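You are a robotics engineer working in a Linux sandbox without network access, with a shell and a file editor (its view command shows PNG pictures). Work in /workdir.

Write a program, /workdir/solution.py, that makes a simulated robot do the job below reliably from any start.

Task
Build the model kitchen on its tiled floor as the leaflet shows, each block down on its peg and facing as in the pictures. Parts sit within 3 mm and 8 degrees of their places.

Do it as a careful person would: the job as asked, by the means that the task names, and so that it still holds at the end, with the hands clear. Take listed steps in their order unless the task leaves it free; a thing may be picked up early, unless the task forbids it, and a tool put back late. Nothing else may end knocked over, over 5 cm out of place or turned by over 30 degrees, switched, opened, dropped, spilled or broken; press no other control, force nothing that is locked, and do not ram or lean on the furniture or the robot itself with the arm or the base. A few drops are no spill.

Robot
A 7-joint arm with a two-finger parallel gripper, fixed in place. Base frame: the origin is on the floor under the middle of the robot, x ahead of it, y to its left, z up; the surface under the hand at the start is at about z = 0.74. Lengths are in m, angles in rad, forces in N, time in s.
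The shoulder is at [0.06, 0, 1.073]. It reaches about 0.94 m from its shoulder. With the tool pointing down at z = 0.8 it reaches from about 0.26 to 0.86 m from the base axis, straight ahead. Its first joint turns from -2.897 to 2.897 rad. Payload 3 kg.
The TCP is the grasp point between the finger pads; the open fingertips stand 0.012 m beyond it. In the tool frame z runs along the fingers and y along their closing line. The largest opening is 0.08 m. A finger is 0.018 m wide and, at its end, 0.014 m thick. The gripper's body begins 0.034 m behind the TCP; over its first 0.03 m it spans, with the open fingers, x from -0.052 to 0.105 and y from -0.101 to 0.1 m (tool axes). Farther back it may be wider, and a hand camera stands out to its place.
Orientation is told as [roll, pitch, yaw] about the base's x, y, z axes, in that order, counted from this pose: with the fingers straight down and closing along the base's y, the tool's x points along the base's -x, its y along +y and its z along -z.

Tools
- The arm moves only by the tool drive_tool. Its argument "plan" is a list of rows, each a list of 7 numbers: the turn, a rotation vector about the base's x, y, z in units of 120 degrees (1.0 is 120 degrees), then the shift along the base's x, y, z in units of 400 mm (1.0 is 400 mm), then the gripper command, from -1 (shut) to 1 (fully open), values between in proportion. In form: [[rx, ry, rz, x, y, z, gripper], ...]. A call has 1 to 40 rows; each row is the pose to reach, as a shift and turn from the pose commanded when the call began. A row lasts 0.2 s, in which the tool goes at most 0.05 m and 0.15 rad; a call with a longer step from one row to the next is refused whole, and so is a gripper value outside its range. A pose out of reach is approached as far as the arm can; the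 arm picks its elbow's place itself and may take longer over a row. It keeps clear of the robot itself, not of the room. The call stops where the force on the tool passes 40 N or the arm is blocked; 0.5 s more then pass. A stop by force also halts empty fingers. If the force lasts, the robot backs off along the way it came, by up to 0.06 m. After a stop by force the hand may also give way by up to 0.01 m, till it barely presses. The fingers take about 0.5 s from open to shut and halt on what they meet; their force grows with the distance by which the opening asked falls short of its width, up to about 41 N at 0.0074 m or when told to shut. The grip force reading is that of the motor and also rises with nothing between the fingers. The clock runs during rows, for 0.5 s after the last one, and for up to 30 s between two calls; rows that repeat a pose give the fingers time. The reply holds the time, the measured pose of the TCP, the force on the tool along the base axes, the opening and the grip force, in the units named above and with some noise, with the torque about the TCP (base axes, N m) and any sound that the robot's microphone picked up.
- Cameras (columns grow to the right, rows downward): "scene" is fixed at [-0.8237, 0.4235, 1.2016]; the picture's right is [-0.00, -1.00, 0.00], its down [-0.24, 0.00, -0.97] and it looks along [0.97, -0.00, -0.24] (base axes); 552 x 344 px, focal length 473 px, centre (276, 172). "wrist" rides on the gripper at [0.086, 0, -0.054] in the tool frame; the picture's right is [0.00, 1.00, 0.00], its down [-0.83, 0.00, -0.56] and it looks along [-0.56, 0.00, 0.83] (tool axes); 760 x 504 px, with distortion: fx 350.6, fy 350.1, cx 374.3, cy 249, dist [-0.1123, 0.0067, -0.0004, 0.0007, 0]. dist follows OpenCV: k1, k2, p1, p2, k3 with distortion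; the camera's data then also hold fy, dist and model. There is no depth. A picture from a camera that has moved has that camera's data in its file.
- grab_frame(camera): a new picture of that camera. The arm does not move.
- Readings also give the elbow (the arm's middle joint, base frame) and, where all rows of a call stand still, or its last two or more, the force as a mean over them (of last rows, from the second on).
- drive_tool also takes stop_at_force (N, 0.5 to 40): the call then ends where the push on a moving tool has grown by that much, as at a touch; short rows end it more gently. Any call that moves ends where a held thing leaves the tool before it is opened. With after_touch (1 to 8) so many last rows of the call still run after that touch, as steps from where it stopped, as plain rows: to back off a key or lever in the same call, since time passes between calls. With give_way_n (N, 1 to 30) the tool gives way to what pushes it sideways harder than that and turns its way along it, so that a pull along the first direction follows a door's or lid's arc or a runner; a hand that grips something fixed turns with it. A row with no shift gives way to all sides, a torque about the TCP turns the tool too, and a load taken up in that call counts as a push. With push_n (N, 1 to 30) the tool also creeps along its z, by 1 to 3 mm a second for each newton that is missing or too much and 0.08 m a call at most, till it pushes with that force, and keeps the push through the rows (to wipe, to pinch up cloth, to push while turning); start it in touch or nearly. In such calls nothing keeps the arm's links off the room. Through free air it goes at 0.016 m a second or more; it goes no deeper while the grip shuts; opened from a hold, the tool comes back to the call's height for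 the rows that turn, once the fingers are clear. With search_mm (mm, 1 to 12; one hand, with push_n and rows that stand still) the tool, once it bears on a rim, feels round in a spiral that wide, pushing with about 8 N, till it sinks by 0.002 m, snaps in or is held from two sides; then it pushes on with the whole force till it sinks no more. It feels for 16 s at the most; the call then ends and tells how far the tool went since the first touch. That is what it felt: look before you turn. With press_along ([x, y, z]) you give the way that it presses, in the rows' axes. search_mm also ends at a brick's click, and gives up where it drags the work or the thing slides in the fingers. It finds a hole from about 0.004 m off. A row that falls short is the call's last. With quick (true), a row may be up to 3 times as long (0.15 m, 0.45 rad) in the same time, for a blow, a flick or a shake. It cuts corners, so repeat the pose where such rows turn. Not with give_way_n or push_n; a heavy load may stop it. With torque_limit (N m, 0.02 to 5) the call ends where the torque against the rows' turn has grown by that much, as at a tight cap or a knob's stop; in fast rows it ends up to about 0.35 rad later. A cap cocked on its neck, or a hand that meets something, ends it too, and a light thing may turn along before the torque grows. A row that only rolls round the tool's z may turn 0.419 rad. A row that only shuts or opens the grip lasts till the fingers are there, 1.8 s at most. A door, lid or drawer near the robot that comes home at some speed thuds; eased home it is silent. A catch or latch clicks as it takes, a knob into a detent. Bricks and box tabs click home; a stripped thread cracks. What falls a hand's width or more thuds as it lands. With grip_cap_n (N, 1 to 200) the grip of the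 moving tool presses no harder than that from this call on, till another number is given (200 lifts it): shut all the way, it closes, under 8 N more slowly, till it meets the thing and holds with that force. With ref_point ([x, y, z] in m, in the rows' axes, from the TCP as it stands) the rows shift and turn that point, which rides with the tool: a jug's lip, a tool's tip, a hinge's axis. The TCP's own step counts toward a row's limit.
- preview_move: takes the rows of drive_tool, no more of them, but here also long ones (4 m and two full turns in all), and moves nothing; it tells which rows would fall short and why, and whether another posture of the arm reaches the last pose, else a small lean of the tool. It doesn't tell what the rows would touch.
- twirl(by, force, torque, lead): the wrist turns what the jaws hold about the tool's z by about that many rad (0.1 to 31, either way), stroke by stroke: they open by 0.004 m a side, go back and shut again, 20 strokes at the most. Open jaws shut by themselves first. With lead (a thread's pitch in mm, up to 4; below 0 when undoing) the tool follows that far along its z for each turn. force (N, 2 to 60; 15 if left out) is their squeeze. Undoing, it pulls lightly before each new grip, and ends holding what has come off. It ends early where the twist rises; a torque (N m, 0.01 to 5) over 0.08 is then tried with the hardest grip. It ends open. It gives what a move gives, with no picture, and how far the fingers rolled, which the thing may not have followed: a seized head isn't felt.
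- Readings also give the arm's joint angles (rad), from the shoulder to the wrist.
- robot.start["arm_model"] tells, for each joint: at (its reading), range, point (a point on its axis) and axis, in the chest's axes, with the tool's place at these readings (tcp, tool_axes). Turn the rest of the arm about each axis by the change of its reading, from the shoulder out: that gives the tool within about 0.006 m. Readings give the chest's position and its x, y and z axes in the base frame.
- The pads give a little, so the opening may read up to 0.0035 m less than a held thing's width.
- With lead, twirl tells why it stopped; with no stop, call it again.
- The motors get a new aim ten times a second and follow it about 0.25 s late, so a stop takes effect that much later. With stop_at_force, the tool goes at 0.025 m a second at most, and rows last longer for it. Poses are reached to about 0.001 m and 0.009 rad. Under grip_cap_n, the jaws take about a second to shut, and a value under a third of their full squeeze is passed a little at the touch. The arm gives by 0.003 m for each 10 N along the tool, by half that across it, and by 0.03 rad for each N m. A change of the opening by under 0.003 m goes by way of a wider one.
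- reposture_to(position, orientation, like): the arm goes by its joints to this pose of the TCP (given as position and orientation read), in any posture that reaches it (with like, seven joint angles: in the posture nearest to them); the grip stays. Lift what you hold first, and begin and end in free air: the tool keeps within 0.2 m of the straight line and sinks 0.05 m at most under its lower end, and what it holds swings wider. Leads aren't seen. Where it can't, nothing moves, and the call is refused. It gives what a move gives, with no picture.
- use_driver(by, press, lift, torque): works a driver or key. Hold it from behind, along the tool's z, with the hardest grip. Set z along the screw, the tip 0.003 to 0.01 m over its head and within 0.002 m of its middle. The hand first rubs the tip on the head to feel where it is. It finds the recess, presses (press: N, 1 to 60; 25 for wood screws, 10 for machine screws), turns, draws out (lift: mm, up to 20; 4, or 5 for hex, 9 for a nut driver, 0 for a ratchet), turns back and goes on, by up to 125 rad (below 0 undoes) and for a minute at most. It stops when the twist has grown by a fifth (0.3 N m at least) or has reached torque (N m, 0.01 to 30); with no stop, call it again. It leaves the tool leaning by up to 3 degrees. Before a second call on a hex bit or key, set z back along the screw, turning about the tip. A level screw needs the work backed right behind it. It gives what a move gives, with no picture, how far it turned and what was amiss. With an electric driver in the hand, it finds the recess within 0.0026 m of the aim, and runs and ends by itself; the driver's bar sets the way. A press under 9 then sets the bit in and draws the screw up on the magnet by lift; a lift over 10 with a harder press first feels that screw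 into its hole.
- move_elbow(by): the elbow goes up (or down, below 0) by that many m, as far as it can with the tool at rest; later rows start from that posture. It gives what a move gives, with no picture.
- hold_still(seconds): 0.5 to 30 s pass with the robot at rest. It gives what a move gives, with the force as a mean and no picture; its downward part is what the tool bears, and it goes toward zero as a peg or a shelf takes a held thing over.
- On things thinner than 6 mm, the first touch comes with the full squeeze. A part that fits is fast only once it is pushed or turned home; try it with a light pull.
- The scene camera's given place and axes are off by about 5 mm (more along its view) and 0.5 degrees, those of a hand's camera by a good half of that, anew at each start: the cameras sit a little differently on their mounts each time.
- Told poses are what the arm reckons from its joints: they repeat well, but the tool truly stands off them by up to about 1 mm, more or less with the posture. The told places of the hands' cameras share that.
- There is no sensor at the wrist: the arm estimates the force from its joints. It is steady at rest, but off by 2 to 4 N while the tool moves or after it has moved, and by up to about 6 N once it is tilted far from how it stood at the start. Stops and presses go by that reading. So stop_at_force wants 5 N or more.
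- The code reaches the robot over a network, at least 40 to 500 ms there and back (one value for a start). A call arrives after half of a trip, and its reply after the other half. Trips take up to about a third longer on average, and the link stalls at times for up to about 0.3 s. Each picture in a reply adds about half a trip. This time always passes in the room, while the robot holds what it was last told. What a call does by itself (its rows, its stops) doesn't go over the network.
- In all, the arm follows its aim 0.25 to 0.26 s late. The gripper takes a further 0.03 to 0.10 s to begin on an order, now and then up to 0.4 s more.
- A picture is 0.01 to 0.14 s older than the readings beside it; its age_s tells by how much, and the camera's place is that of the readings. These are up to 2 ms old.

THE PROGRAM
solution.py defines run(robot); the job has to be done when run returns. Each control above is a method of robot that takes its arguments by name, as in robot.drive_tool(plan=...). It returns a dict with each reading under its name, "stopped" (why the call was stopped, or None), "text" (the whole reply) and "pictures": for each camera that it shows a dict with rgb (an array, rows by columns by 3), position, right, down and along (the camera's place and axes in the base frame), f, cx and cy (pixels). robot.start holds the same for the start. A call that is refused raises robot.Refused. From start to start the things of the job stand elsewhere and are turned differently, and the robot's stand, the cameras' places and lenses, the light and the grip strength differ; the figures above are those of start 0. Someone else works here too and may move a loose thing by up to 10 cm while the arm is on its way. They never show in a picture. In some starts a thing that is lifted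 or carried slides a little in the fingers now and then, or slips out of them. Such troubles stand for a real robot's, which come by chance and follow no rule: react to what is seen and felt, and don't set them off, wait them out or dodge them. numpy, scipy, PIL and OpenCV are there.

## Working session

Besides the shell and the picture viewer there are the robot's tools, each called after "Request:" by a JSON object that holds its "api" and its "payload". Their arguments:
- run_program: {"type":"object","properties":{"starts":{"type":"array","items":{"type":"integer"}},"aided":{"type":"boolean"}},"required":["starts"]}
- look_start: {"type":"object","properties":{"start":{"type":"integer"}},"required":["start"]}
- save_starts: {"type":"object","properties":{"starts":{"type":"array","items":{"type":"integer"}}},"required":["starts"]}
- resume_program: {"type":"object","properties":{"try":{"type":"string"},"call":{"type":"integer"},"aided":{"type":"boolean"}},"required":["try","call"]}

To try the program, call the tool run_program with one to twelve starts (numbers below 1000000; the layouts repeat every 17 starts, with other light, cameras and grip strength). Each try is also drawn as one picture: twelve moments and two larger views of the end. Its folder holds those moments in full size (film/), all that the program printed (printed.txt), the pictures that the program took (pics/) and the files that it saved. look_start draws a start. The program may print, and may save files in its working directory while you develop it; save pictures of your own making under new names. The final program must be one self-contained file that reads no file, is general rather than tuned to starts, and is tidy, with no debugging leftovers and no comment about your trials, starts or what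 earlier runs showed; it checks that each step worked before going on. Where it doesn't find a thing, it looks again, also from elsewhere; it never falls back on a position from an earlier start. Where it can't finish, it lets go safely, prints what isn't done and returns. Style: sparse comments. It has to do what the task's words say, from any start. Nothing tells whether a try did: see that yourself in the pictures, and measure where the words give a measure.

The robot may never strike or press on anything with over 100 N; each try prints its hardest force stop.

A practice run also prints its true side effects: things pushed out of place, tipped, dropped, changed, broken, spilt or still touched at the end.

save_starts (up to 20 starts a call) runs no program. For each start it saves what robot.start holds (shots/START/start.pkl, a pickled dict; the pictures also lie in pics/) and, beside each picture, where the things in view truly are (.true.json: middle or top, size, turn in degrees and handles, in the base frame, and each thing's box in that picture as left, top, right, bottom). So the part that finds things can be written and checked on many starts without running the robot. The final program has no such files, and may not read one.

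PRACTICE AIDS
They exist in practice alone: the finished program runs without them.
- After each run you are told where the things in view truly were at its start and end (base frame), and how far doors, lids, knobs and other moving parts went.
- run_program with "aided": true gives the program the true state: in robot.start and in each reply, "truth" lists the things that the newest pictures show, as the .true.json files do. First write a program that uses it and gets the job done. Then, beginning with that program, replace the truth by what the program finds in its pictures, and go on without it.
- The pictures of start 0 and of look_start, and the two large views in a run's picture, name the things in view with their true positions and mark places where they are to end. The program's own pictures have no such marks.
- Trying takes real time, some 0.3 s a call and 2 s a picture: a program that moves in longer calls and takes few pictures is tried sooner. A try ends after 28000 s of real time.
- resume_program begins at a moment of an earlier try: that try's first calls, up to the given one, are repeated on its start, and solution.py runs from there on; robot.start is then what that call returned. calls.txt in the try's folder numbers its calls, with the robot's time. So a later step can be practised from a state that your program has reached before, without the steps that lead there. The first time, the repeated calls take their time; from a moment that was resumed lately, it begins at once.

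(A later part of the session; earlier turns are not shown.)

```bash
cd /workdir && ls && diff -r src /tmp/src_035; cat dev/build.sh; cat dev/all.sh; wc -l src/*.py; ps aux --sort=-%cpu | head -5
```

```text
__pycache__
dev
pics
runs
shots
solution.py
src
start0
diff -r src/00_head.py /tmp/src_035/00_head.py
40c40
<     return Rotation.from_rotvec(np.reshape(w, (-1, 3))).as_matrix().reshape(np.shape(w) + (3,))
---
>     return Rotation.from_rotvec(w).as_matrix()
diff -r src/20_view.py /tmp/src_035/20_view.py
292c292
<         R = turn(steps[..., 3:])
---
>         R = turn(steps[..., 3:].reshape(-1, 3)).reshape(len(poses), tries, 3, 3)
diff -r src/30_find.py /tmp/src_035/30_find.py
11c11
<         self.views, self.inspected, self.inspections, self.moves, self.skew = [], False, 0, 0, None
---
>         self.views, self.inspected, self.inspections, self.moves, self.skew = [], False, 0, 0, 0.0
diff -r src/45_plan.py /tmp/src_035/45_plan.py
9,10d8
< # How far the fingers' closing line may be swung round the vertical, or tipped out of the level.
< SKEWS = [(side * swing, side * tip) for swing, tip in ((0.25, 0), (0.5, 0), (0, 0.2), (0, 0.33)) for side in (1, -1)]
62,65c60
<     if skew is None:
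<         return T
<     level = unit(np.cross(T[..., :3, 1], UP))
<     return pose(turn(skew[0] * UP + skew[1] * level) @ T[..., :3, :3], T[..., :3, 3])
---
>     return pose(turn_z(skew) @ T[..., :3, :3], T[..., :3, 3])
70,71c65
<     angle = math.hypot(*skew) if skew else 0.0
<     return width / math.cos(angle) + 0.018 * math.tan(angle)
---
>     return width / math.cos(skew) + 0.018 * math.tan(abs(skew))
108c102
<     def costs(self, kind, poses, grasps, obstacles, reach=True, skew=None):
---
>     def costs(self, kind, poses, grasps, obstacles, reach=True, skew=0.0):
193c187
<         for part.skew in [None] + SKEWS:
---
>         for part.skew in (0.0, 0.25, -0.25, 0.5, -0.5):
198c192
<             part.skew = None
---
>             part.skew = 0.0
262c256
<     def freeing(self, part, T, costs, movable, skew=None, depth=2):
---
>     def freeing(self, part, T, costs, movable, skew=0.0, depth=2):
#!/bin/bash
cd /workdir; cat src/*.py $1 > solution.py; python3 -m py_compile solution.py
#!/bin/bash
cd /workdir; (python3 $1 17 19 21 23 25 27 29 31 33 > /tmp/o1 2>&1 &  python3 $1 18 20 22 24 26 28 30 32 >/tmp/o2 2>&1; wait); sort -s -n -k1,1 /tmp/o1 /tmp/o2
   178 src/00_head.py
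    24 src/10_parts.py
   296 src/20_view.py
   129 src/25_bench.py
   160 src/28_kinds.py
   362 src/30_find.py
   104 src/35_chain.py
   188 src/40_arm.py
   332 src/45_plan.py
   288 src/50_scout.py
   264 src/60_job.py
  2325 total
USER       PID %CPU %MEM    VSZ   RSS TTY      STAT START   TIME COMMAND
root     11423  0.4  0.0      0     0 ?        I    Dec23   1:22 [kdamond.0]
root         1  0.3  0.3  67812 15204 ?        S<Ll Dec23   4:08 /process_api --firecracker-init --addr 0.0.0.0:2024 --max-ws-buffer-size 32768 --block-local-connections --log-vsock-port 5002 --control-vsock-port 5001 --listen-vsock-port 2024 --tcp-readiness-only --auth-required
```

```bash
cd /workdir; cat dev/fuzz.py; cat dev/plan.py
```

```text
src=open('dev/plan.py').read()
exec(src.split("\nif __name__")[0])
ALL={s:scene_of(s) for s in range(17,34)}
POOL=collections.defaultdict(list); RMAX=collections.defaultdict(float)
for s,(sc,arm) in ALL.items():
    for p in sc.parts:
        r=np.linalg.norm((p.centre-arm.chain.shoulder)[:2]); RMAX[p.kind]=max(RMAX[p.kind],r)
        if p.kind.body.clearance(p.T[None],sc.others(p)+sc.bench.leaflet+sc.bench.trays+FLOOR.moved(sc.bench.floor))[0]>.004 or np.abs(p.T[2,:3]).max()>.998:
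            POOL[p.kind].append(inverse(sc.bench.frame)@p.T)
scene_real=scene_of
def scene_of(seed):
    rng=np.random.default_rng(seed); sc,arm=scene_real(17+seed%17); b=sc.bench; kinds=[p.kind for p in sc.parts]; sc.parts=[]
    for kind in sorted(kinds,key=lambda k:-k.half.max()):
        for _ in range(2000):
            T=b.frame@POOL[kind][rng.integers(len(POOL[kind]))]
            if np.abs(T[2,:3]).max()>.998:
                lv=b.level(T[None,:3,3])[0]
                T=pose(turn_z(rng.uniform(-3.14,3.14)*(kind is not ISLAND_TOP))@T[:3,:3],T[:3,3]+rng.normal(0,.03,3)*(1,1,0)*(kind is not ISLAND_TOP))
                L=b.level(kind.body.moved(T).corners())
                if np.ptp(L)>0 or abs(L[0]-b.floor[2,3])<.002: continue
                T=shifted(T,(L[0]-lv)*UP)
            if np.linalg.norm((T[:3,3]-arm.chain.shoulder)[:2])>RMAX[kind]+.01 or not b.table.grown((-.04,-.04,1)).contain(T[None,:3,3])[0]: continue
            if kind.boxes.clearance(T[None],sc.others()+b.leaflet+b.trays+FLOOR.moved(b.floor))[0]>.008: break
        else: print('no place',kind.name)
        sc.parts.append(Part(kind,T))
    return sc,arm
if __name__=='__main__': exec("if __name__"+src.split("\nif __name__")[1].replace('range(36)','range(60)').replace("print(s,f'","print(s,'moves',it,'open',len(sc.open_slots()),f'"))
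exec(open('dev/det.py').read().split("if __name__")[0])
def scene_of(s):
    if not os.path.exists(f'/tmp/sc{s}.pkl'):
        sc,arm=scene_of0(s)
        pickle.dump(({k:(v.poses,v.halves) if isinstance(v,Boxes) else v for k,v in vars(sc.bench).items()},[(p.kind.name,p.T) for p in sc.parts]),open(f'/tmp/sc{s}.pkl','wb'))
    b,parts=pickle.load(open(f'/tmp/sc{s}.pkl','rb')); sc=Scene(); sc.bench=Bench.__new__(Bench)
    for k,v in b.items(): setattr(sc.bench,k,Boxes(*v) if isinstance(v,tuple) else v)
    sc.parts=[Part(KINDS[n],T) for n,T in parts]
    class R: start=pickle.load(open(f'/workdir/shots/{s%17}/start.pkl','rb'))
    return sc,Arm(R)
def scene_of0(s):
    b,V=bench_of(s); sc=Scene(); sc.bench=b
    sc.parts=[Part(KINDS[n],T) for n,T in pickle.load(open(f'/tmp/ori{s}.pkl','rb'))]
    class R: start=pickle.load(open(f'/workdir/shots/{s%17}/start.pkl','rb'))
    for p in sc.parts:
        if p.kind is CUPBOARD:
            p.T=pose(turn_z(heading(p.T)),p.centre) if p.T[2,2]<.9 else p.T
        p.T=refit(p,nearest_views(V,p.centre,5),sc.occluders(p),b)[0]
    return sc,Arm(R)
def desc(sc,m):
    t0=m.part.T@m.grasp.pose; t1=m.goal@m.grasp.pose; f=apply(inverse(sc.bench.floor),m.goal[:3,3])*1000
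    return f"{m.part.kind.name[:3]}{'' if m.slot else '>(%d,%d)'%tuple(f[:2])}{'P' if m.grasp.by_peg else 'H' if m.grasp.makeshift else ''}{'SKEW' if m.part.skew else ''}:{m.cost:.1f}/{math.degrees(math.acos(min(1,-t0[2,2]))):.0f}/{math.degrees(math.acos(min(1,-t1[2,2]))):.0f}"
if __name__=='__main__':
  for s in map(int,sys.argv[1:]):
    sc,arm=scene_of(s); P=Planner(arm,sc); t0=time.time(); o=[]; safe=set()
    for it in range(36):
        if not sc.open_slots(): break
        slot=sc.open_slots()[0]; m=None
        m=P.rescue()
        if m: o.append('!')
        if not m:
            for p in sorted([p for p in sc.loose() if p.kind is slot.kind],key=lambda p:distance(p.T,sc.place(slot))-p.moves):
                m=P.towards(p,slot)
                if m: break
        if not m:
            g=grasps_of(p.kind); o.append(f'STUCK {slot.kind.name} r={np.linalg.norm((p.centre-arm.chain.shoulder)[:2]):.3f} {p.T[2]} {P.costs(p.kind,p.T[None],g,sc.obstacles(p),False).min()} {P.takings(p).min()}'); break
        o.append(desc(sc,m)) if (not m.slot or m.cost>3) else None
        G=m.grasp.pose; obs=sc.obstacles(m.part)
        m.part.T=skewed(m.part.T@G,m.part.skew)@inverse(G); a=backed(m.part.T@G,STAND_OFF)
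        if arm.route(arm.T,a,hand(m.grasp.width+.006),sc.obstacles()) is None: o.append('NOROUTE1')
        if arm.route(shifted(m.part.T@G,.03*UP),shifted(m.goal@G,.018*UP),hand(m.grasp.width)+m.part.kind.boxes.moved(inverse(G)),obs) is None: o.append('NOROUTE2')
        arm.T=backed(m.goal@G,STAND_OFF)
        m.part.T,m.part.slot=(m.goal if m.slot else laid_flat(m.part.kind,m.goal,sc.bench)),m.slot; m.part.moves+=1
    print(s,f'{time.time()-t0:.0f}s',' '.join(o),flush=True)
```

```bash
cd /workdir && cat src/45_plan.py
```

```text
# ---------------------------------------------------------------- planning moves

GRASP = np.dtype([("pose", float, (4, 4)), ("width", float), ("contact", float), ("makeshift", bool), ("by_peg", bool)])
PAD = grid(np.linspace(-8, 8, 9), [0.0], np.linspace(-5, 11.3, 12)).reshape(-1, 3) * MM
STAND_OFF, FINGER_TRAVEL = 0.06, 0.003
OPEN_GROUND = Boxes(pose(p=(0, 0, -0.1)), (1, 1, 0.1))
# How far the fingers' closing line may be swung round the vertical, or tipped out of the level.
SKEWS = [(side * swing, side * tip) for swing, tip in ((0.25, 0), (0.5, 0), (0, 0.2), (0, 0.33)) for side in (1, -1)]

Move = collections.namedtuple("Move", "cost part grasp goal slot")


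def grasps_on(box, rest, axes, margin, easings):
    """For each way to turn the hand: poses on one box of a block, their width and the share of a pad that touches."""
    half = box.halves[0]
    for axis, angle, flip in itertools.product(axes, np.radians(np.arange(0, 360, 15)), (1, -1)):
        y, width = flip * np.eye(3)[axis], 2 * half[axis]
        z = turn(y * angle) @ np.roll(y, 1)
        R = np.column_stack([np.cross(y, z), y, z])
        extent = np.abs(R.T) @ half
        sideways = np.linspace(-extent[0], extent[0], 2 * int(np.clip(extent[0] / 0.004, 4, 12)) + 1)
        poses = pose(R, grid(sideways, [0.0], np.arange(-extent[2] - 0.012, extent[2], 0.0005))[:, 0] @ R.T)
        flat, far = poses.reshape(-1, 4, 4), np.flatnonzero(np.abs(z) > 0.1)
        short = (apply(flat, [(-0.009, 0, TIP), (0.009, 0, TIP)]) * np.sign(z) <= half - margin).all(1)
        palm_free = BODY.clearance(box.poses[0] @ flat, box + rest, 0.006) >= 0.006
        chosen = np.zeros(poses.shape[:2], bool)
        for faces in (far, far[:1], far[1:]) if len(far) > 1 else (far,):
            deepest = np.cumprod((palm_free & short[:, faces].all(1)).reshape(chosen.shape), axis=1).sum(1) - 1
            for less in easings:
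                chosen[deepest >= less, deepest[deepest >= less] - less] = True
        poses = box.poses[0] @ poses[chosen]
        poses = poses[fingers(width, FINGER_TRAVEL).clearance(poses, rest) > margin / 3]
        if len(poses):
            yield poses, width, box.contain(apply(poses, PAD).reshape(-1, 3)).reshape(len(poses), -1).mean(1)


@functools.lru_cache(None)
def grasps_of(kind):
    """Tool poses in a block's frame: on its body, and makeshift ones on its pegs and other handles."""
    found, least = [], min(0.24, 12 * kind.half.max())
    easings = (0, 3, 6) if kind.half.min() < 0.006 else (0, 3, 12, 24)
    for poses, width, contact in grasps_on(kind.body, kind.extras, np.flatnonzero(kind.half < 0.0365), 0.0016, easings):
        found += [(T, width, share, False, False) for T, share in zip(poses, contact) if share > least]
    for boxes, axes, margin in ((kind.pegs, (0, 1), -1e-6), (kind.handles, (0,), 0.0016)):
        for box in (boxes[k:k + 1] for k in range(len(boxes))):
            for poses, width, contact in grasps_on(box, kind.body.grown(-1e-5), axes, margin, (0,)):
                k = np.argmax(contact - 3 * distance(poses @ pose(p=TIP * UP), box.poses[0]))
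                if contact[k] > 0.025 and (margin > 0 or poses[k, 2, 2] < -0.7):
                    found.append((poses[k], width, contact[k], True, margin < 0))
    return np.rec.array(found, GRASP)


def stances(kind):
    """Upright, and the leans from which a block rights itself when it is let go."""
    leans = np.minimum(0.55 * np.arctan(kind.half[1::-1] / np.ptp(kind.boxes.corners()[:, 2]) * (3 if kind is TAP else 2)), 0.35)
    return [np.eye(3)] + [turn(sign * lean * axis) for lean, axis in zip(leans, np.eye(3)) for sign in (-1, 1) if lean > 0.14]


def skewed(T, skew):
    if skew is None:
        return T
    level = unit(np.cross(T[..., :3, 1], UP))
    return pose(turn(skew[0] * UP + skew[1] * level) @ T[..., :3, :3], T[..., :3, 3])


def across(width, skew):
    """The opening that takes in a block of this width when the hand comes askew."""
    angle = math.hypot(*skew) if skew else 0.0
    return width / math.cos(angle) + 0.018 * math.tan(angle)


def crowding(tools, width, obstacles):
    """How tight it is for the hand to come to these poses, shut and lift; inf where it can't."""
    gaps = np.tile([0.015, 0.006], (len(tools), 1))
    free = np.ones(len(tools), bool)
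    for back, lift in ((0, 0), (0.025, 0), (STAND_OFF, 0), (0, 0.025), (0, 0.05)):
        for k, (shape, least) in enumerate(((BODY, 0.003), (fingers(width, FINGER_TRAVEL), 0.0008))):
            if free.any():
                poses = shifted(backed(tools[free], back), lift * UP)
                gaps[free, k] = np.minimum(gaps[free, k], shape.clearance(poses, obstacles, 0.015))
                free &= gaps[:, k] > least
    return np.where(free, (1 - gaps / (0.015, 0.006)) ** 2 @ (2.0, 0.6), np.inf)


def cheapest(costs, grasps, each):
    """The indices of the cheapest few grasps for every way that the hand may be turned."""
    order = np.argsort(costs)[:np.isfinite(costs).sum()]
    ways = np.rint(grasps.pose[order, :3, :3] * 50).reshape(-1, 9) @ np.sqrt(np.arange(2, 11)) + grasps.width[order]
    return np.array([i for way in np.unique(ways) for i in order[ways == way][:each]], int)


class Planner:
    def __init__(self, arm, scene):
        self.arm, self.scene, self.failures, self.safe = arm, scene, [], {}

    def strain(self, tools, obstacles):
        """How near to its limits the arm comes at these poses and just before them; inf where it doesn't reach."""
        slack, gap = self.arm.room(np.concatenate([tools, backed(tools, STAND_OFF), shifted(tools, 0.04 * UP)]), obstacles)
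        slack, gap = slack.reshape(3, -1).min(0), gap.reshape(3, -1).min(0)
        cost = np.maximum(1 - slack / 0.3, 0) ** 2 + 3 * (slack < 0.06) + 2 * np.maximum(1 - gap / 0.03, 0) ** 2
        cost[(slack < 0.04) | (gap < 0)] = np.inf
        for T in self.failures:
            cost += 1.5 * ((distance(tools, T) < 0.02) & (np.abs(tools[:, :3, :3] - T[:3, :3]).max((1, 2)) < 0.15))
        return cost

    def costs(self, kind, poses, grasps, obstacles, reach=True, skew=None):
        """For each pose of a block and each grasp: the cost of taking the block from there, or of leaving it there."""
        tools = skewed(poses[:, None] @ grasps.pose, skew)
        tilt = np.arccos(np.clip(-tools[..., 2, 2], -1, 1))
        lever = np.linalg.norm(tools[..., :2, 3] - poses[:, None, :2, 3], axis=2)
        reach_up = np.abs(poses[:, 2:3, :3]) @ kind.half
        overlap = (poses[:, 2:3, 3] + reach_up - backed(tools, -TIP)[..., 2, 3]) / np.minimum(2 * reach_up, 0.04)
        cost = (1 - grasps.contact) ** 2 + np.where(grasps.makeshift, 1 + 3 * tilt, np.clip(1 - overlap, 0, 1) ** 2)
        cost += 0.8 * tilt ** 2 + 0.3 * (grasps.width > 0.065) + (5 + 4e5 * kind.half.prod()) * lever / np.sqrt(grasps.contact)
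        cost[(tilt > 1.25) | grasps.by_peg & (poses[:, 2:3, 2] < 0.94)] = np.inf
        if skew:
            cost[(lever > 0.025) | (grasps.width > 0.055) | grasps.makeshift] = np.inf
            among = np.isfinite(cost)
            swung = shifted(tools @ inverse(grasps.pose), 0.004 * UP)[among]
            cost[among] += np.where(kind.boxes.clearance(swung, obstacles, 0.0) < -0.002, np.inf, 0)
        gaps = np.array([kind.boxes.clearance(shifted(poses, lift * UP), obstacles, 0.0) for lift in (0, 0.02, 0.05)])
        cost[gaps.min(0) < np.maximum(gaps[0], -0.004) - 0.004] = np.inf
        for width in np.unique(grasps.width):
            among = np.isfinite(cost) & (grasps.width == width)
            cost[among] += crowding(tools[among], across(width, skew), obstacles)
        among = np.isfinite(cost)
        if reach and among.any():
            cost[among] += self.strain(tools[among], obstacles)
        return cost

    def slot_costs(self, slot, obstacles):
        """The poses that fill a slot, and the grasps' costs there; they are higher where the camera won't see the foot."""
        kind, grasps = slot.kind, grasps_of(slot.kind)
        goals = self.scene.place(slot) @ kind.likenesses
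        costs = self.costs(kind, goals, grasps, obstacles)
        costs[:, grasps.makeshift & ((kind is not ISLAND) | (grasps.pose[:, 2, 2] > -0.99))] = np.inf
        rim = face_points(kind.half, 2, -1, np.linspace(-1, 1, 5))
        rim = apply(goals[0], rim + 0.001 * np.sign(rim) * (1, 1, -2) + 0.003 * UP)
        hiding = obstacles + kind.boxes.moved(goals[0])
        for goal, row in zip(goals, costs):
            chosen = cheapest(row, grasps, 8)
            seen = np.array([(~hiding.hide((goal @ grasps.pose[i] @ self.arm.camera)[:3, 3], rim)).sum() for i in chosen])
            row[np.setdiff1d(np.arange(len(row)), chosen)] += 1.0
            row[chosen] += np.maximum(1 - seen / 5, 0)
        return goals, costs

    def free_poses(self, part, R, obstacles, aims):
        """Poses on flat free ground, turned in many ways, for a block that is to lie as R has it."""
        bench, kind = self.scene.bench, part.kind
        places = apply(bench.frame, grid(np.arange(-0.6, 0.6, 0.01), np.arange(-0.15, 0.25, 0.01), [0.0]).reshape(-1, 3))
        places = places[bench.table.grown((-0.075, -0.075, 1)).contain(places)]
        stretch = np.abs(np.linalg.norm((places - self.arm.chain.shoulder)[:, :2], axis=1) - 0.55)
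        places, awkward = places[stretch < 0.24], 20 * np.maximum(stretch[stretch < 0.24] - 0.07, 0) ** 2
        half, ground, chosen = np.abs(R) @ kind.half, bench.level(places), []
        places[:, 2] = ground + half[2]
        raised = Boxes(pose(p=(0, 0, 0.02)), half + (0, 0, 0.018))
        standing = obstacles[~np.isin(obstacles.halves[:, 0], (FLOOR[:1] + WORK_MAT + bench.table).halves[:, 0])]
        for yaw in heading(bench.floor) + np.arange(12) * math.pi / 6:
            poses = pose(turn_z(yaw), places)
            rim = apply(poses, face_points(half + 0.007, 2, 0, np.linspace(-1, 1, 4)))
            flat = (bench.level(rim.reshape(-1, 3)).reshape(len(poses), -1) == ground[:, None]).all(1)
            gap = np.full(len(poses), -1.0)
            gap[flat] = raised.clearance(poses[flat], standing, 0.07)
            for aim, pull, count, apart in aims:
                cost = np.where(gap > 0.008, awkward - 12 * gap + pull * np.linalg.norm((places - aim)[:, :2], axis=1), np.inf)
                for _ in range(count):
                    k = cost.argmin()
                    if np.isfinite(cost[k]):
                        chosen.append(poses[k] @ pose(R))
                        cost[np.linalg.norm(places - places[k], axis=1) < apart] = np.inf
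        return np.unique(np.reshape(chosen, (-1, 4, 4)), axis=0)

    def set_aside(self, part, grasps, taking, R, keep_clear, aims, further):
        """The best move to a free place; `further` gives the cost of going on from each of such places."""
        obstacles = self.scene.obstacles(part)
        poses = self.free_poses(part, R, obstacles + keep_clear, aims) if len(grasps) else []
        if not len(poses):
            return Move(np.inf, part, None, None, None)
        carrying = distance(poses, part.T)[:, None] * (1.5 + 15 * grasps.by_peg)
        costs = taking + self.costs(part.kind, poses, grasps, obstacles) + carrying
        possible = np.isfinite(costs).any(1)
        if possible.any():
            costs[possible] += further(poses[possible])[:, None]
        i, j = np.unravel_index(costs.argmin(), costs.shape)
        return Move(costs[i, j], part, grasps[j], poses[i], None)

    def takings(self, part):
        """The grasps' costs for taking a block. One that is out of reach is taken askew, and turns as the fingers shut."""
        costs = functools.partial(self.costs, part.kind, part.T[None], grasps_of(part.kind))
        obstacles, fixed = self.scene.obstacles(part), self.scene.fixed(part)
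        for part.skew in [None] + SKEWS:
            found = costs(obstacles, skew=part.skew)[0]
            if np.isfinite(found).any() or np.isfinite(costs(fixed, skew=part.skew)).any():
                break
        else:
            part.skew = None
        return found

    @functools.lru_cache(None)
    def standing(self, kind):
        """For each stance of a block, the grasps' costs for leaving it thus on open ground."""
        poses = np.array([pose(R, np.abs(R[2]) @ kind.half * UP) for R in stances(kind)])
        return self.costs(kind, poses, grasps_of(kind), OPEN_GROUND, False) + 2 * (poses[:, 2:3, 2] < 1)

    def staging(self, part, slot, taking, keep_clear=Boxes()):
        """The best move that stands a block up where it can be taken for its slot."""
        scene, kind, grasps = self.scene, part.kind, grasps_of(part.kind)
        later, due = scene.obstacles(part) + scene.kitchen(slot), not len(keep_clear)
        goals, leaving = self.slot_costs(slot, later if due else scene.bench.fixtures() + scene.kitchen(slot))
        last = cheapest(leaving.min(0), grasps, 2)

        def further(poses):
            poses = np.array([laid_flat(kind, T, scene.bench) for T in poses])
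            carrying = distance(poses, goals[0])[:, None] * (1.5 + 25 * due * grasps.by_peg[last])
            return (self.costs(kind, poses, grasps[last], later) + leaving.min(0)[last] + carrying).min(1, initial=np.inf)

        aims = [(part.centre, 1.5, 4, 0.09), (goals[0][:3, 3], 1.5, 2, 0.09)]
        if grasps.by_peg[taking.argmin()]:
            aims.append((part.centre, 20.0, 6, 0.03))
        if due and grasps.by_peg[last].any():
            aims.append((goals[0][:3, 3], 20.0, 8, 0.025))
        for R, standing in zip(stances(kind), self.standing(kind)):
            first = cheapest(taking + standing, grasps, 3)
            move = self.set_aside(part, grasps[first], taking[first], R, keep_clear + kind.body.moved(goals[0]), aims, further)
            if np.isfinite(move.cost):
                break
        return move

    def shifting(self, part, grasps, taking, keep_clear):
        """The best move to a place where a block lies so that it can be stood up, or at least nearer to that."""
        kind, obstacles, moves = part.kind, self.scene.obstacles(part), []
        standing = self.standing(kind).min(0)
        for up in np.vstack([np.eye(3), -np.eye(3)]):
            R = next(Q for Q in QUARTER_TURNS if Q[2] @ up > 0.5)
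            half, now = np.abs(R) @ kind.half, up @ part.T[2, :3]
            if up[2] > 0.5 or (half[2] < 3 * half.min() and kind not in (TAP, SCALE)) or now > 0.7:
                lying = self.costs(kind, pose(R, half * UP)[None], grasps_of(kind), OPEN_GROUND, False)[0]
                then = cheapest(lying + standing, grasps_of(kind), 1)

                def further(poses):
                    costs = self.costs(kind, poses, grasps_of(kind)[then], obstacles) + standing[then]
                    return costs.min(1, initial=12 - 3 * up[2]) + 3 * (up[2] < 0.5)

                moves.append(self.set_aside(part, grasps, taking, R, keep_clear, [(part.centre, 0.5, 6, 0.1)], further))
        return min(moves, key=lambda move: move.cost)

    def aside(self, part, keep_clear, depth=2):
        """A move that takes a block out of the way, or else one that frees it."""
        taking, grasps = self.takings(part), grasps_of(part.kind)
        if not np.isfinite(taking).any():
            return self.uncovering(part, depth - 1) if depth else None
        slot = part.slot or [slot for slot in self.scene.open_slots() if slot.kind is part.kind][0]
        keep_clear = keep_clear + self.scene.kitchen().grown(0.03)
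        move = self.staging(part, slot, taking, keep_clear)
        if not np.isfinite(move.cost):
            first = cheapest(taking, grasps, 4)
            move = self.shifting(part, grasps[first], taking[first], keep_clear + part.kind.body.moved(part.T).grown(0.02))
        return move if np.isfinite(move.cost) else None

    def freeing(self, part, T, costs, movable, skew=None, depth=2):
        """A move of one of the blocks that keep the hand from this block at a pose, where the grasps would have these costs."""
        kind, grasps = part.kind, grasps_of(part.kind)
        chosen = cheapest(costs, grasps, 6)
        near = [other for other in movable if other is not part and distance(other.T, T) < 0.45 and other.moves < 5]
        if not len(chosen) or not near:
            return None
        near.sort(key=lambda other: -other.centre[2])
        blocks = np.array([np.isinf(self.costs(kind, T[None], grasps[chosen], other.boxes, skew=skew)[0]) for other in near])
        for j in np.argsort(costs[chosen] + 3 * blocks.sum(0)):
            for k in np.flatnonzero(blocks[:, j]):
                space = self.arm.space(skewed(T @ grasps.pose[chosen[j]], skew)).grown(0.02)
                move = self.aside(near[k], kind.body.moved(T).grown(0.1) + space, depth)
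                if move:
                    return move
                blocks[k] = False
        return None

    def uncovering(self, part, depth=2):
        """A move that helps the hand to get at a block: of a loose one if that is enough, else of a built one."""
        scene = self.scene
        self.safe.pop(part, None)
        for obstacles, movable in ((scene.fixed(part), scene.loose()), (scene.bench.fixtures(), scene.parts)):
            costs = self.costs(part.kind, part.T[None], grasps_of(part.kind), obstacles, skew=part.skew)[0]
            if np.isfinite(costs).any():
                return self.freeing(part, part.T, costs, movable, part.skew, depth)
        return None

    def clearing(self, part, slot, taking=0.0):
        """A move that helps the hand to bring a block to its slot."""
        goals, costs = self.slot_costs(slot, self.scene.fixed(part))
        best = (costs + taking).min(1).argmin()
        return self.freeing(part, goals[best], costs[best] + taking, self.scene.loose())

    def towards(self, part, slot):
        """The next move that brings a block into its slot or nearer to that, or None."""
        grasps, taking = grasps_of(part.kind), self.takings(part)
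        goals, leaving = self.slot_costs(slot, self.scene.obstacles(part))
        if not np.isfinite(leaving).any():
            return self.clearing(part, slot)
        if not np.isfinite(taking).any():
            return self.uncovering(part)
        costs = taking + leaving + distance(part.T, goals[0]) * (1.5 + 25 * grasps.by_peg) + (np.inf if part.skew else 0)
        i, j = np.unravel_index(costs.argmin(), costs.shape)
        move = Move(costs[i, j], part, grasps[j], goals[i], slot)
        if move.cost > leaving.min() + 3 + 2 * part.moves:
            staged = self.staging(part, slot, taking)
            if staged.cost + 1 + 2 * part.moves < move.cost:
                move = staged
        if np.isfinite(move.cost):
            return move
        return not part.skew and self.clearing(part, slot, taking) or self.aside(part, Boxes())

    def rescuing(self, part):
        """A move that is due if the kitchen, as it grows, would keep the hand from this block."""
        scene = self.scene
        slot = [slot for slot in scene.open_slots() if slot.kind is part.kind][-1]
        if slot is scene.open_slots()[0] or part.moves > 4:
            return None
        now, later = (self.costs(part.kind, part.T[None], grasps_of(part.kind), obstacles).min()
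                      for obstacles in (scene.fixed(), scene.bench.fixtures() + scene.kitchen(slot)))
        return self.aside(part, part.boxes, 3 * np.isinf(later)) if later >= now + 2 else None

    def rescue(self):
        for part in self.scene.loose():
            if part not in self.safe or distance(part.T, self.safe[part]) > 0.01:
                move = self.rescuing(part)
                if move:
                    return move
                self.safe[part] = part.T
        return None
```

```bash
cd /workdir && cat src/60_job.py
```

```text
# ---------------------------------------------------------------- the job

HOVER, ABOVE_PEG = 0.018, 0.009
IN_HAND, SLID = np.array([[0.0005, 0.0005, 0.001, 0.004, 0.02, 0.004], [0.0015, 0.0005, 0.004, 0.004, 0.08, 0.004]])
SLIDES = grid(np.arange(-3, 4, 3) * MM, [0], np.arange(0, 31, 3) * -MM, [0], [0], [0]).reshape(-1, 6)
SLIDES_AND_TURNS = grid(np.arange(-12, 13, 4) * MM, [0], np.arange(0, 31, 5) * -MM, [0], np.arange(-3, 4) / 5, [0]).reshape(-1, 6)


class Builder:
    """`held` is the block in the hand, and `hold` its pose in the tool's frame."""

    def __init__(self, robot):
        self.arm, self.scene = Arm(robot), Scene()
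        self.scout, self.planner = Scout(self.arm, self.scene), Planner(self.arm, self.scene)
        self.held, self.hold, self.grasp, self.deadlocks = None, None, None, 0

    def build(self):
        self.scout.find_bench()
        mishaps = 0
        for _ in range(250):
            if self.arm.thud:
                self.arm.thud = False
                self.scout.amiss.insert(0, self.scene.bench.floor[:3, 3])
            try:
                if self.held:
                    self.set_down()
                elif self.scout.amiss:
                    self.scout.recover()
                elif self.scene.open_slots():
                    self.advance(self.scene.open_slots()[0])
                elif self.scout.check_kitchen():
                    return
            except (Mishap, self.arm.robot.Refused) as mishap:
                print(f"Trying again: {mishap}.")
                mishaps += 1
                if mishaps > 25:
                    break
                self.back_off()
        raise Unfinished("too much went wrong")

    def advance(self, slot):
        """Inspects a block or moves one, whichever is next needed to fill the slot."""
        scene, planner = self.scene, self.planner
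        fitting = [part for part in scene.loose() if part.kind is slot.kind]
        if not fitting:
            if self.scout.surveys > 5:
                raise Unfinished(f"the {slot.kind.name} was not found")
            return self.scout.update(self.scout.survey(), *WHOLE_BENCH)
        move = planner.rescue()
        for part in sorted(fitting, key=lambda part: distance(part.T, scene.place(slot))):
            if not move and not part.inspected:
                return self.scout.inspect(part)
            if not move and part.rivals and part.inspections < 2:
                move = planner.aside(part, part.boxes.grown(0.03))
            move = move or planner.towards(part, slot)
        if not move:
            self.deadlocks += 1
            if self.deadlocks > 4:
                raise Unfinished(f"no way was found to bring the {slot.kind.name} to its place")
            planner.failures.clear()
            self.scout.lose(part, "seems out of reach as it lies")
        if not move.part.inspected:
            return self.scout.inspect(move.part)
        self.take(move.part, move.grasp)
        self.put(move.goal, move.slot)

    def travel(self, target, opening, onward):
        arm = self.arm
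        if not arm.travel(target, self.scene.obstacles(), opening, onward):
            self.check_grip()
            self.planner.failures.append(onward)
            if arm.stopped:
                self.scene.unknown += (fingers(arm.width) + arm.load).moved(arm.T).grown(0.01)
                self.scout.amiss.append(arm.T[:3, 3])
            raise Mishap("the arm did not get where it was sent")

    def opening(self, tool, width, obstacles, most):
        """As wide an opening round a block as the things beside it allow."""
        poses = backed(tool, np.array([0, 0.02, 0.04])[:, None])
        openings = np.minimum(width + np.arange(2 * FINGER_TRAVEL, most + MM, 0.002), WIDEST)
        gaps = np.array([fingers(opening).clearance(poses, obstacles).min() for opening in openings])
        return openings[np.flatnonzero(gaps >= np.minimum(gaps[0] - 0.0003, (openings - width) / 2))[-1]]

    def take(self, part, grasp):
        arm, scene = self.arm, self.scene
        planned, widest = skewed(part.T @ grasp.pose, part.skew), across(grasp.width, part.skew)
        opening = self.opening(planned, widest, scene.obstacles(part), 0.012 if grasp.by_peg else 0.022)
        self.travel(backed(planned, STAND_OFF), opening, planned)
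        view = arm.look()
        self.scout.track(part, view)
        self.scout.watch(view, part.centre)
        tool = skewed(part.T @ grasp.pose, part.skew)
        if distance(tool, planned) > 0.006 or angle_between(tool, planned) > 0.12:
            raise Mishap(f"the {part.kind.name} lies otherwise than it seemed")
        ground = fingers(opening).clearance(tool[None], scene.bench.fixtures())[0]
        tool = shifted(tool, (0.003 if grasp.by_peg else np.clip(0.0012 - ground, 0, 0.002)) * UP)
        arm.follow([backed(tool, STAND_OFF - 0.005)])
        if not (arm.creep(backed(tool, 0.004), 0.004) and arm.creep(tool, 0.002)) or grasp.by_peg and not arm.touch(0.012):
            self.planner.failures.append(tool)
            arm.follow([backed(arm.T, STAND_OFF)], 0.01)
            self.scout.lose(part, "could not be reached")
        arm.set_grip(0.0)
        sides = [grasp.width] if grasp.makeshift or part.skew else 2 * part.kind.half
        felt = min(sides, key=lambda side: abs(side - 0.0004 - arm.width))
        if not max(grasp.width - 0.004, 0.001) < arm.width < widest + 0.002 or abs(felt - grasp.width) > MM:
            arm.set_grip(opening)
            arm.follow([backed(arm.T, STAND_OFF)], 0.01)
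            self.scout.lose(part, "was not gripped as planned")
        scene.parts.remove(part)
        part.moves, part.views, part.slot = part.moves + 1, [], None
        self.held, self.hold, self.grasp = part, inverse(grasp.pose), grasp
        if not part.skew:
            actual = inverse(arm.T) @ part.T
            pitch = turn_vector(actual[:3, :3] @ grasp.pose[:3, :3]) * (0, 1, 0)
            self.hold = twisted(self.hold, np.r_[(actual - self.hold)[:3, 3] * (1, 0, 1), pitch], self.hold[:3, 3])
        arm.follow([shifted(arm.T, (0.012 if grasp.by_peg else 0.025) * UP)], 0.008)
        self.check_hold(loose=bool(part.skew or grasp.makeshift))
        if not grasp.makeshift and arm.load[:1].contain(PAD).mean() < 0.4 * grasp.contact and arm.touch(0.035):
            self.release(arm.T @ self.hold, None)
            raise Mishap(f"the {part.kind.name} slid too far in the fingers")

    def check_grip(self):
        arm, part = self.arm, self.held
        if part and arm.width < max(self.grasp.width - 0.0055, 0.001):
            self.held, arm.load = None, Boxes()
            self.scout.amiss.append(apply(arm.T, self.hold[:3, 3]))
            raise Mishap(f"the {part.kind.name} slipped out of the fingers")

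    def check_hold(self, loose=False):
        """Measures how the block sits in the fingers, where it may have slid down. Returns the picture."""
        self.check_grip()
        arm, view, kind = self.arm, self.arm.look(), self.held.kind
        tool = view.told @ inverse(arm.camera)
        level = tool @ pose(turn([0, math.atan2(tool[2, 0], tool[2, 2]), 0]))
        before, pads = inverse(level) @ tool @ self.hold, apply(inverse(level) @ tool, PAD)
        views, others = [view.within(level)], self.scene.others().grown(0.001).moved(inverse(level))
        in_sight = agreement(kind.marked, before, views, others)[1] + 1

        def rated(T, reaches, play):
            T = fit(kind.marked, T, views, others, reaches, SNUG if loose else play)
            share, amount = agreement(kind.marked, T, views, others)
            x, _, z = (T - before)[:3, 3]
            gripped = kind.boxes.moved(T).contain(pads).any()
            doubt = min(20 * math.hypot(x, max(z, 0)), 0.12) + 0.25 * angle_between(T, before) + (not gripped)
            return share * min(1.0, 1.1 * amount / in_sight) - doubt, T

        share, T = rated(before, (8, 5, 3, 2), IN_HAND)
        least = share + 0.06
        for enough, steps in ((0.85, SLIDES), (0.6, SLIDES_AND_TURNS)):
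            for step in steps if share < enough and in_sight > 30 else ():
                other = rated(twisted(before, step, np.zeros(3)), (12, 8, 5, 3, 2), SLID)
                share, T = other if other[0] > max(share, least) else (share, T)
        self.hold = inverse(tool) @ level @ T
        arm.load = self.held.kind.boxes.moved(self.hold)
        return view

    def hover_pose(self, goal):
        """A tool pose a little above the goal, and aside from it where that gives more room."""
        shape, obstacles, tool = self.arm.shape(), self.scene.obstacles(), goal @ inverse(self.hold)
        offsets = grid((-12, -6, -3, 0, 3, 6, 12), (-24, -12, 0, 12, 24), [0]).reshape(-1, 3) * MM @ goal[:3, :3].T

        def gaps(shifts, cap):
            return shape.clearance(shifted(tool, shifts.reshape(-1, 3)), obstacles, cap).reshape(len(offsets), -1).min(1)

        coming = gaps(offsets[:, None] + np.outer((HOVER, 0.04, 0.08, 0.14), UP), 0.01)
        sliding = gaps(offsets[:, None] * np.array([0.35, 0.7, 1])[:, None] + ABOVE_PEG * UP, 0.003)
        return shifted(tool, offsets[np.argmax(coming + 3 * sliding - 0.15 * np.linalg.norm(offsets, axis=1))] + HOVER * UP)

    def put(self, goal, slot, leeway=0.006):
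        """Takes the block to a slot or a free place, where it may come to bear `leeway` higher than expected."""
        arm, scene, part = self.arm, self.scene, self.held
        for attempt in range(4):
            if attempt:
                arm.follow([shifted(arm.T, ABOVE_PEG * UP), self.hover_pose(goal)], 0.005)
            else:
                self.travel(self.hover_pose(goal), 0.0, goal @ inverse(self.hold))
            view = self.check_hold()
            if angle_between(arm.T @ self.hold, goal) > 0.3:
                raise Mishap(f"the {part.kind.name} has turned in the fingers")
            self.scout.watch(view, goal[:3, 3], arm.load.moved(arm.T))
            if slot:
                places = self.scout.locate(slot, view, arm.load.moved(arm.T)) @ part.kind.likenesses
                goal = min(places, key=lambda T: angle_between(T, goal))
            height = self.lower(goal, feel=slot is not None and attempt > 1)
            if abs(height) < 0.0028 if slot else height < leeway:
                return self.release(goal, slot)
            if not slot:
                scene.unknown += part.kind.body.moved(goal).grown(0.01)
                self.scout.amiss.append(goal[:3, 3])
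            if not slot or height < -0.008:
                break
        self.planner.failures.append(goal @ self.grasp.pose)
        raise Mishap(f"the {part.kind.name} did not go down")

    def lower(self, goal, feel):
        """Lowers the block until it bears, and tells how far above the goal that is."""
        arm, tool = self.arm, goal @ inverse(self.hold)
        above = shifted(tool, ABOVE_PEG * UP)
        aside = (apply(arm.T, self.hold[:3, 3]) - goal[:3, 3]) * (1, 1, 0)
        if arm.creep(shifted(above, aside), 0.003) and arm.creep(above, 0.003):
            arm.settle(above, apply(self.hold, -self.held.kind.half * UP))
            for _ in range(3):
                before = arm.T[2, 3]
                touched = arm.touch(before - tool[2, 3] + 0.015)
                if not touched or arm.T[2, 3] < tool[2, 3] + 0.0012 or arm.T[2, 3] > before - 0.0004:
                    break
            if feel and arm.T[2, 3] > tool[2, 3] + 0.0025:
                arm.feel_for_hole()
        self.check_grip()
        return arm.T[2, 3] - tool[2, 3]

    def release(self, goal, slot):
        arm, scene, part = self.arm, self.scene, self.held
        part.T, part.inspected = goal, not part.rivals
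        if self.grasp.by_peg:
            arm.follow([shifted(arm.T, 0.0007 * UP)])
        arm.set_grip(self.opening(arm.T, arm.width, scene.obstacles(), 0.012))
        self.held, arm.load = None, Boxes()
        scene.parts.append(part)
        arm.follow([backed(arm.T, 0.01), backed(arm.T, STAND_OFF)], 0.012)
        view = arm.look()
        if slot:
            self.scout.verify(part, slot, [view])
        else:
            self.scout.track(part, view)

    def set_down(self):
        """Puts the block in the hand on any free place."""
        arm, part = self.arm, self.held
        self.check_hold()
        part.T = arm.T @ self.hold
        grasps = np.rec.array([(inverse(self.hold), self.grasp.width, self.grasp.contact, False, False)], GRASP)
        move = self.planner.shifting(part, grasps, np.zeros(1), self.scene.kitchen())
        if not np.isfinite(move.cost):
            grasps.pose[0] = self.grasp.pose
            move = self.planner.shifting(part, grasps, np.zeros(1), self.scene.kitchen())
        if not np.isfinite(move.cost):
            raise Unfinished(f"no free place was found for the {part.kind.name}")
        self.put(move.goal, None, HOVER - 0.003)

    def back_off(self):
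        self.arm.creep(shifted(self.arm.T, 0.03 * UP), 0.005)

    def leave(self):
        """Lets go of what is still held, where it bears on something, and takes the hand clear."""
        arm = self.arm
        if self.held:
            arm.touch(0.3)
            arm.set_grip(min(arm.width + 0.012, WIDEST))
            arm.follow([backed(arm.T, STAND_OFF)], 0.012)
        self.scout.keep_high(BENCH_HEIGHT + 0.06)


def run(robot):
    builder = Builder(robot)
    try:
        builder.build()
        print("The kitchen is built.")
    except (Unfinished, Mishap, robot.Refused) as reason:
        print(f"Stopped: {reason}. Not in place: {', '.join(slot.kind.name for slot in builder.scene.open_slots())}.")
    finally:
        builder.leave()
```

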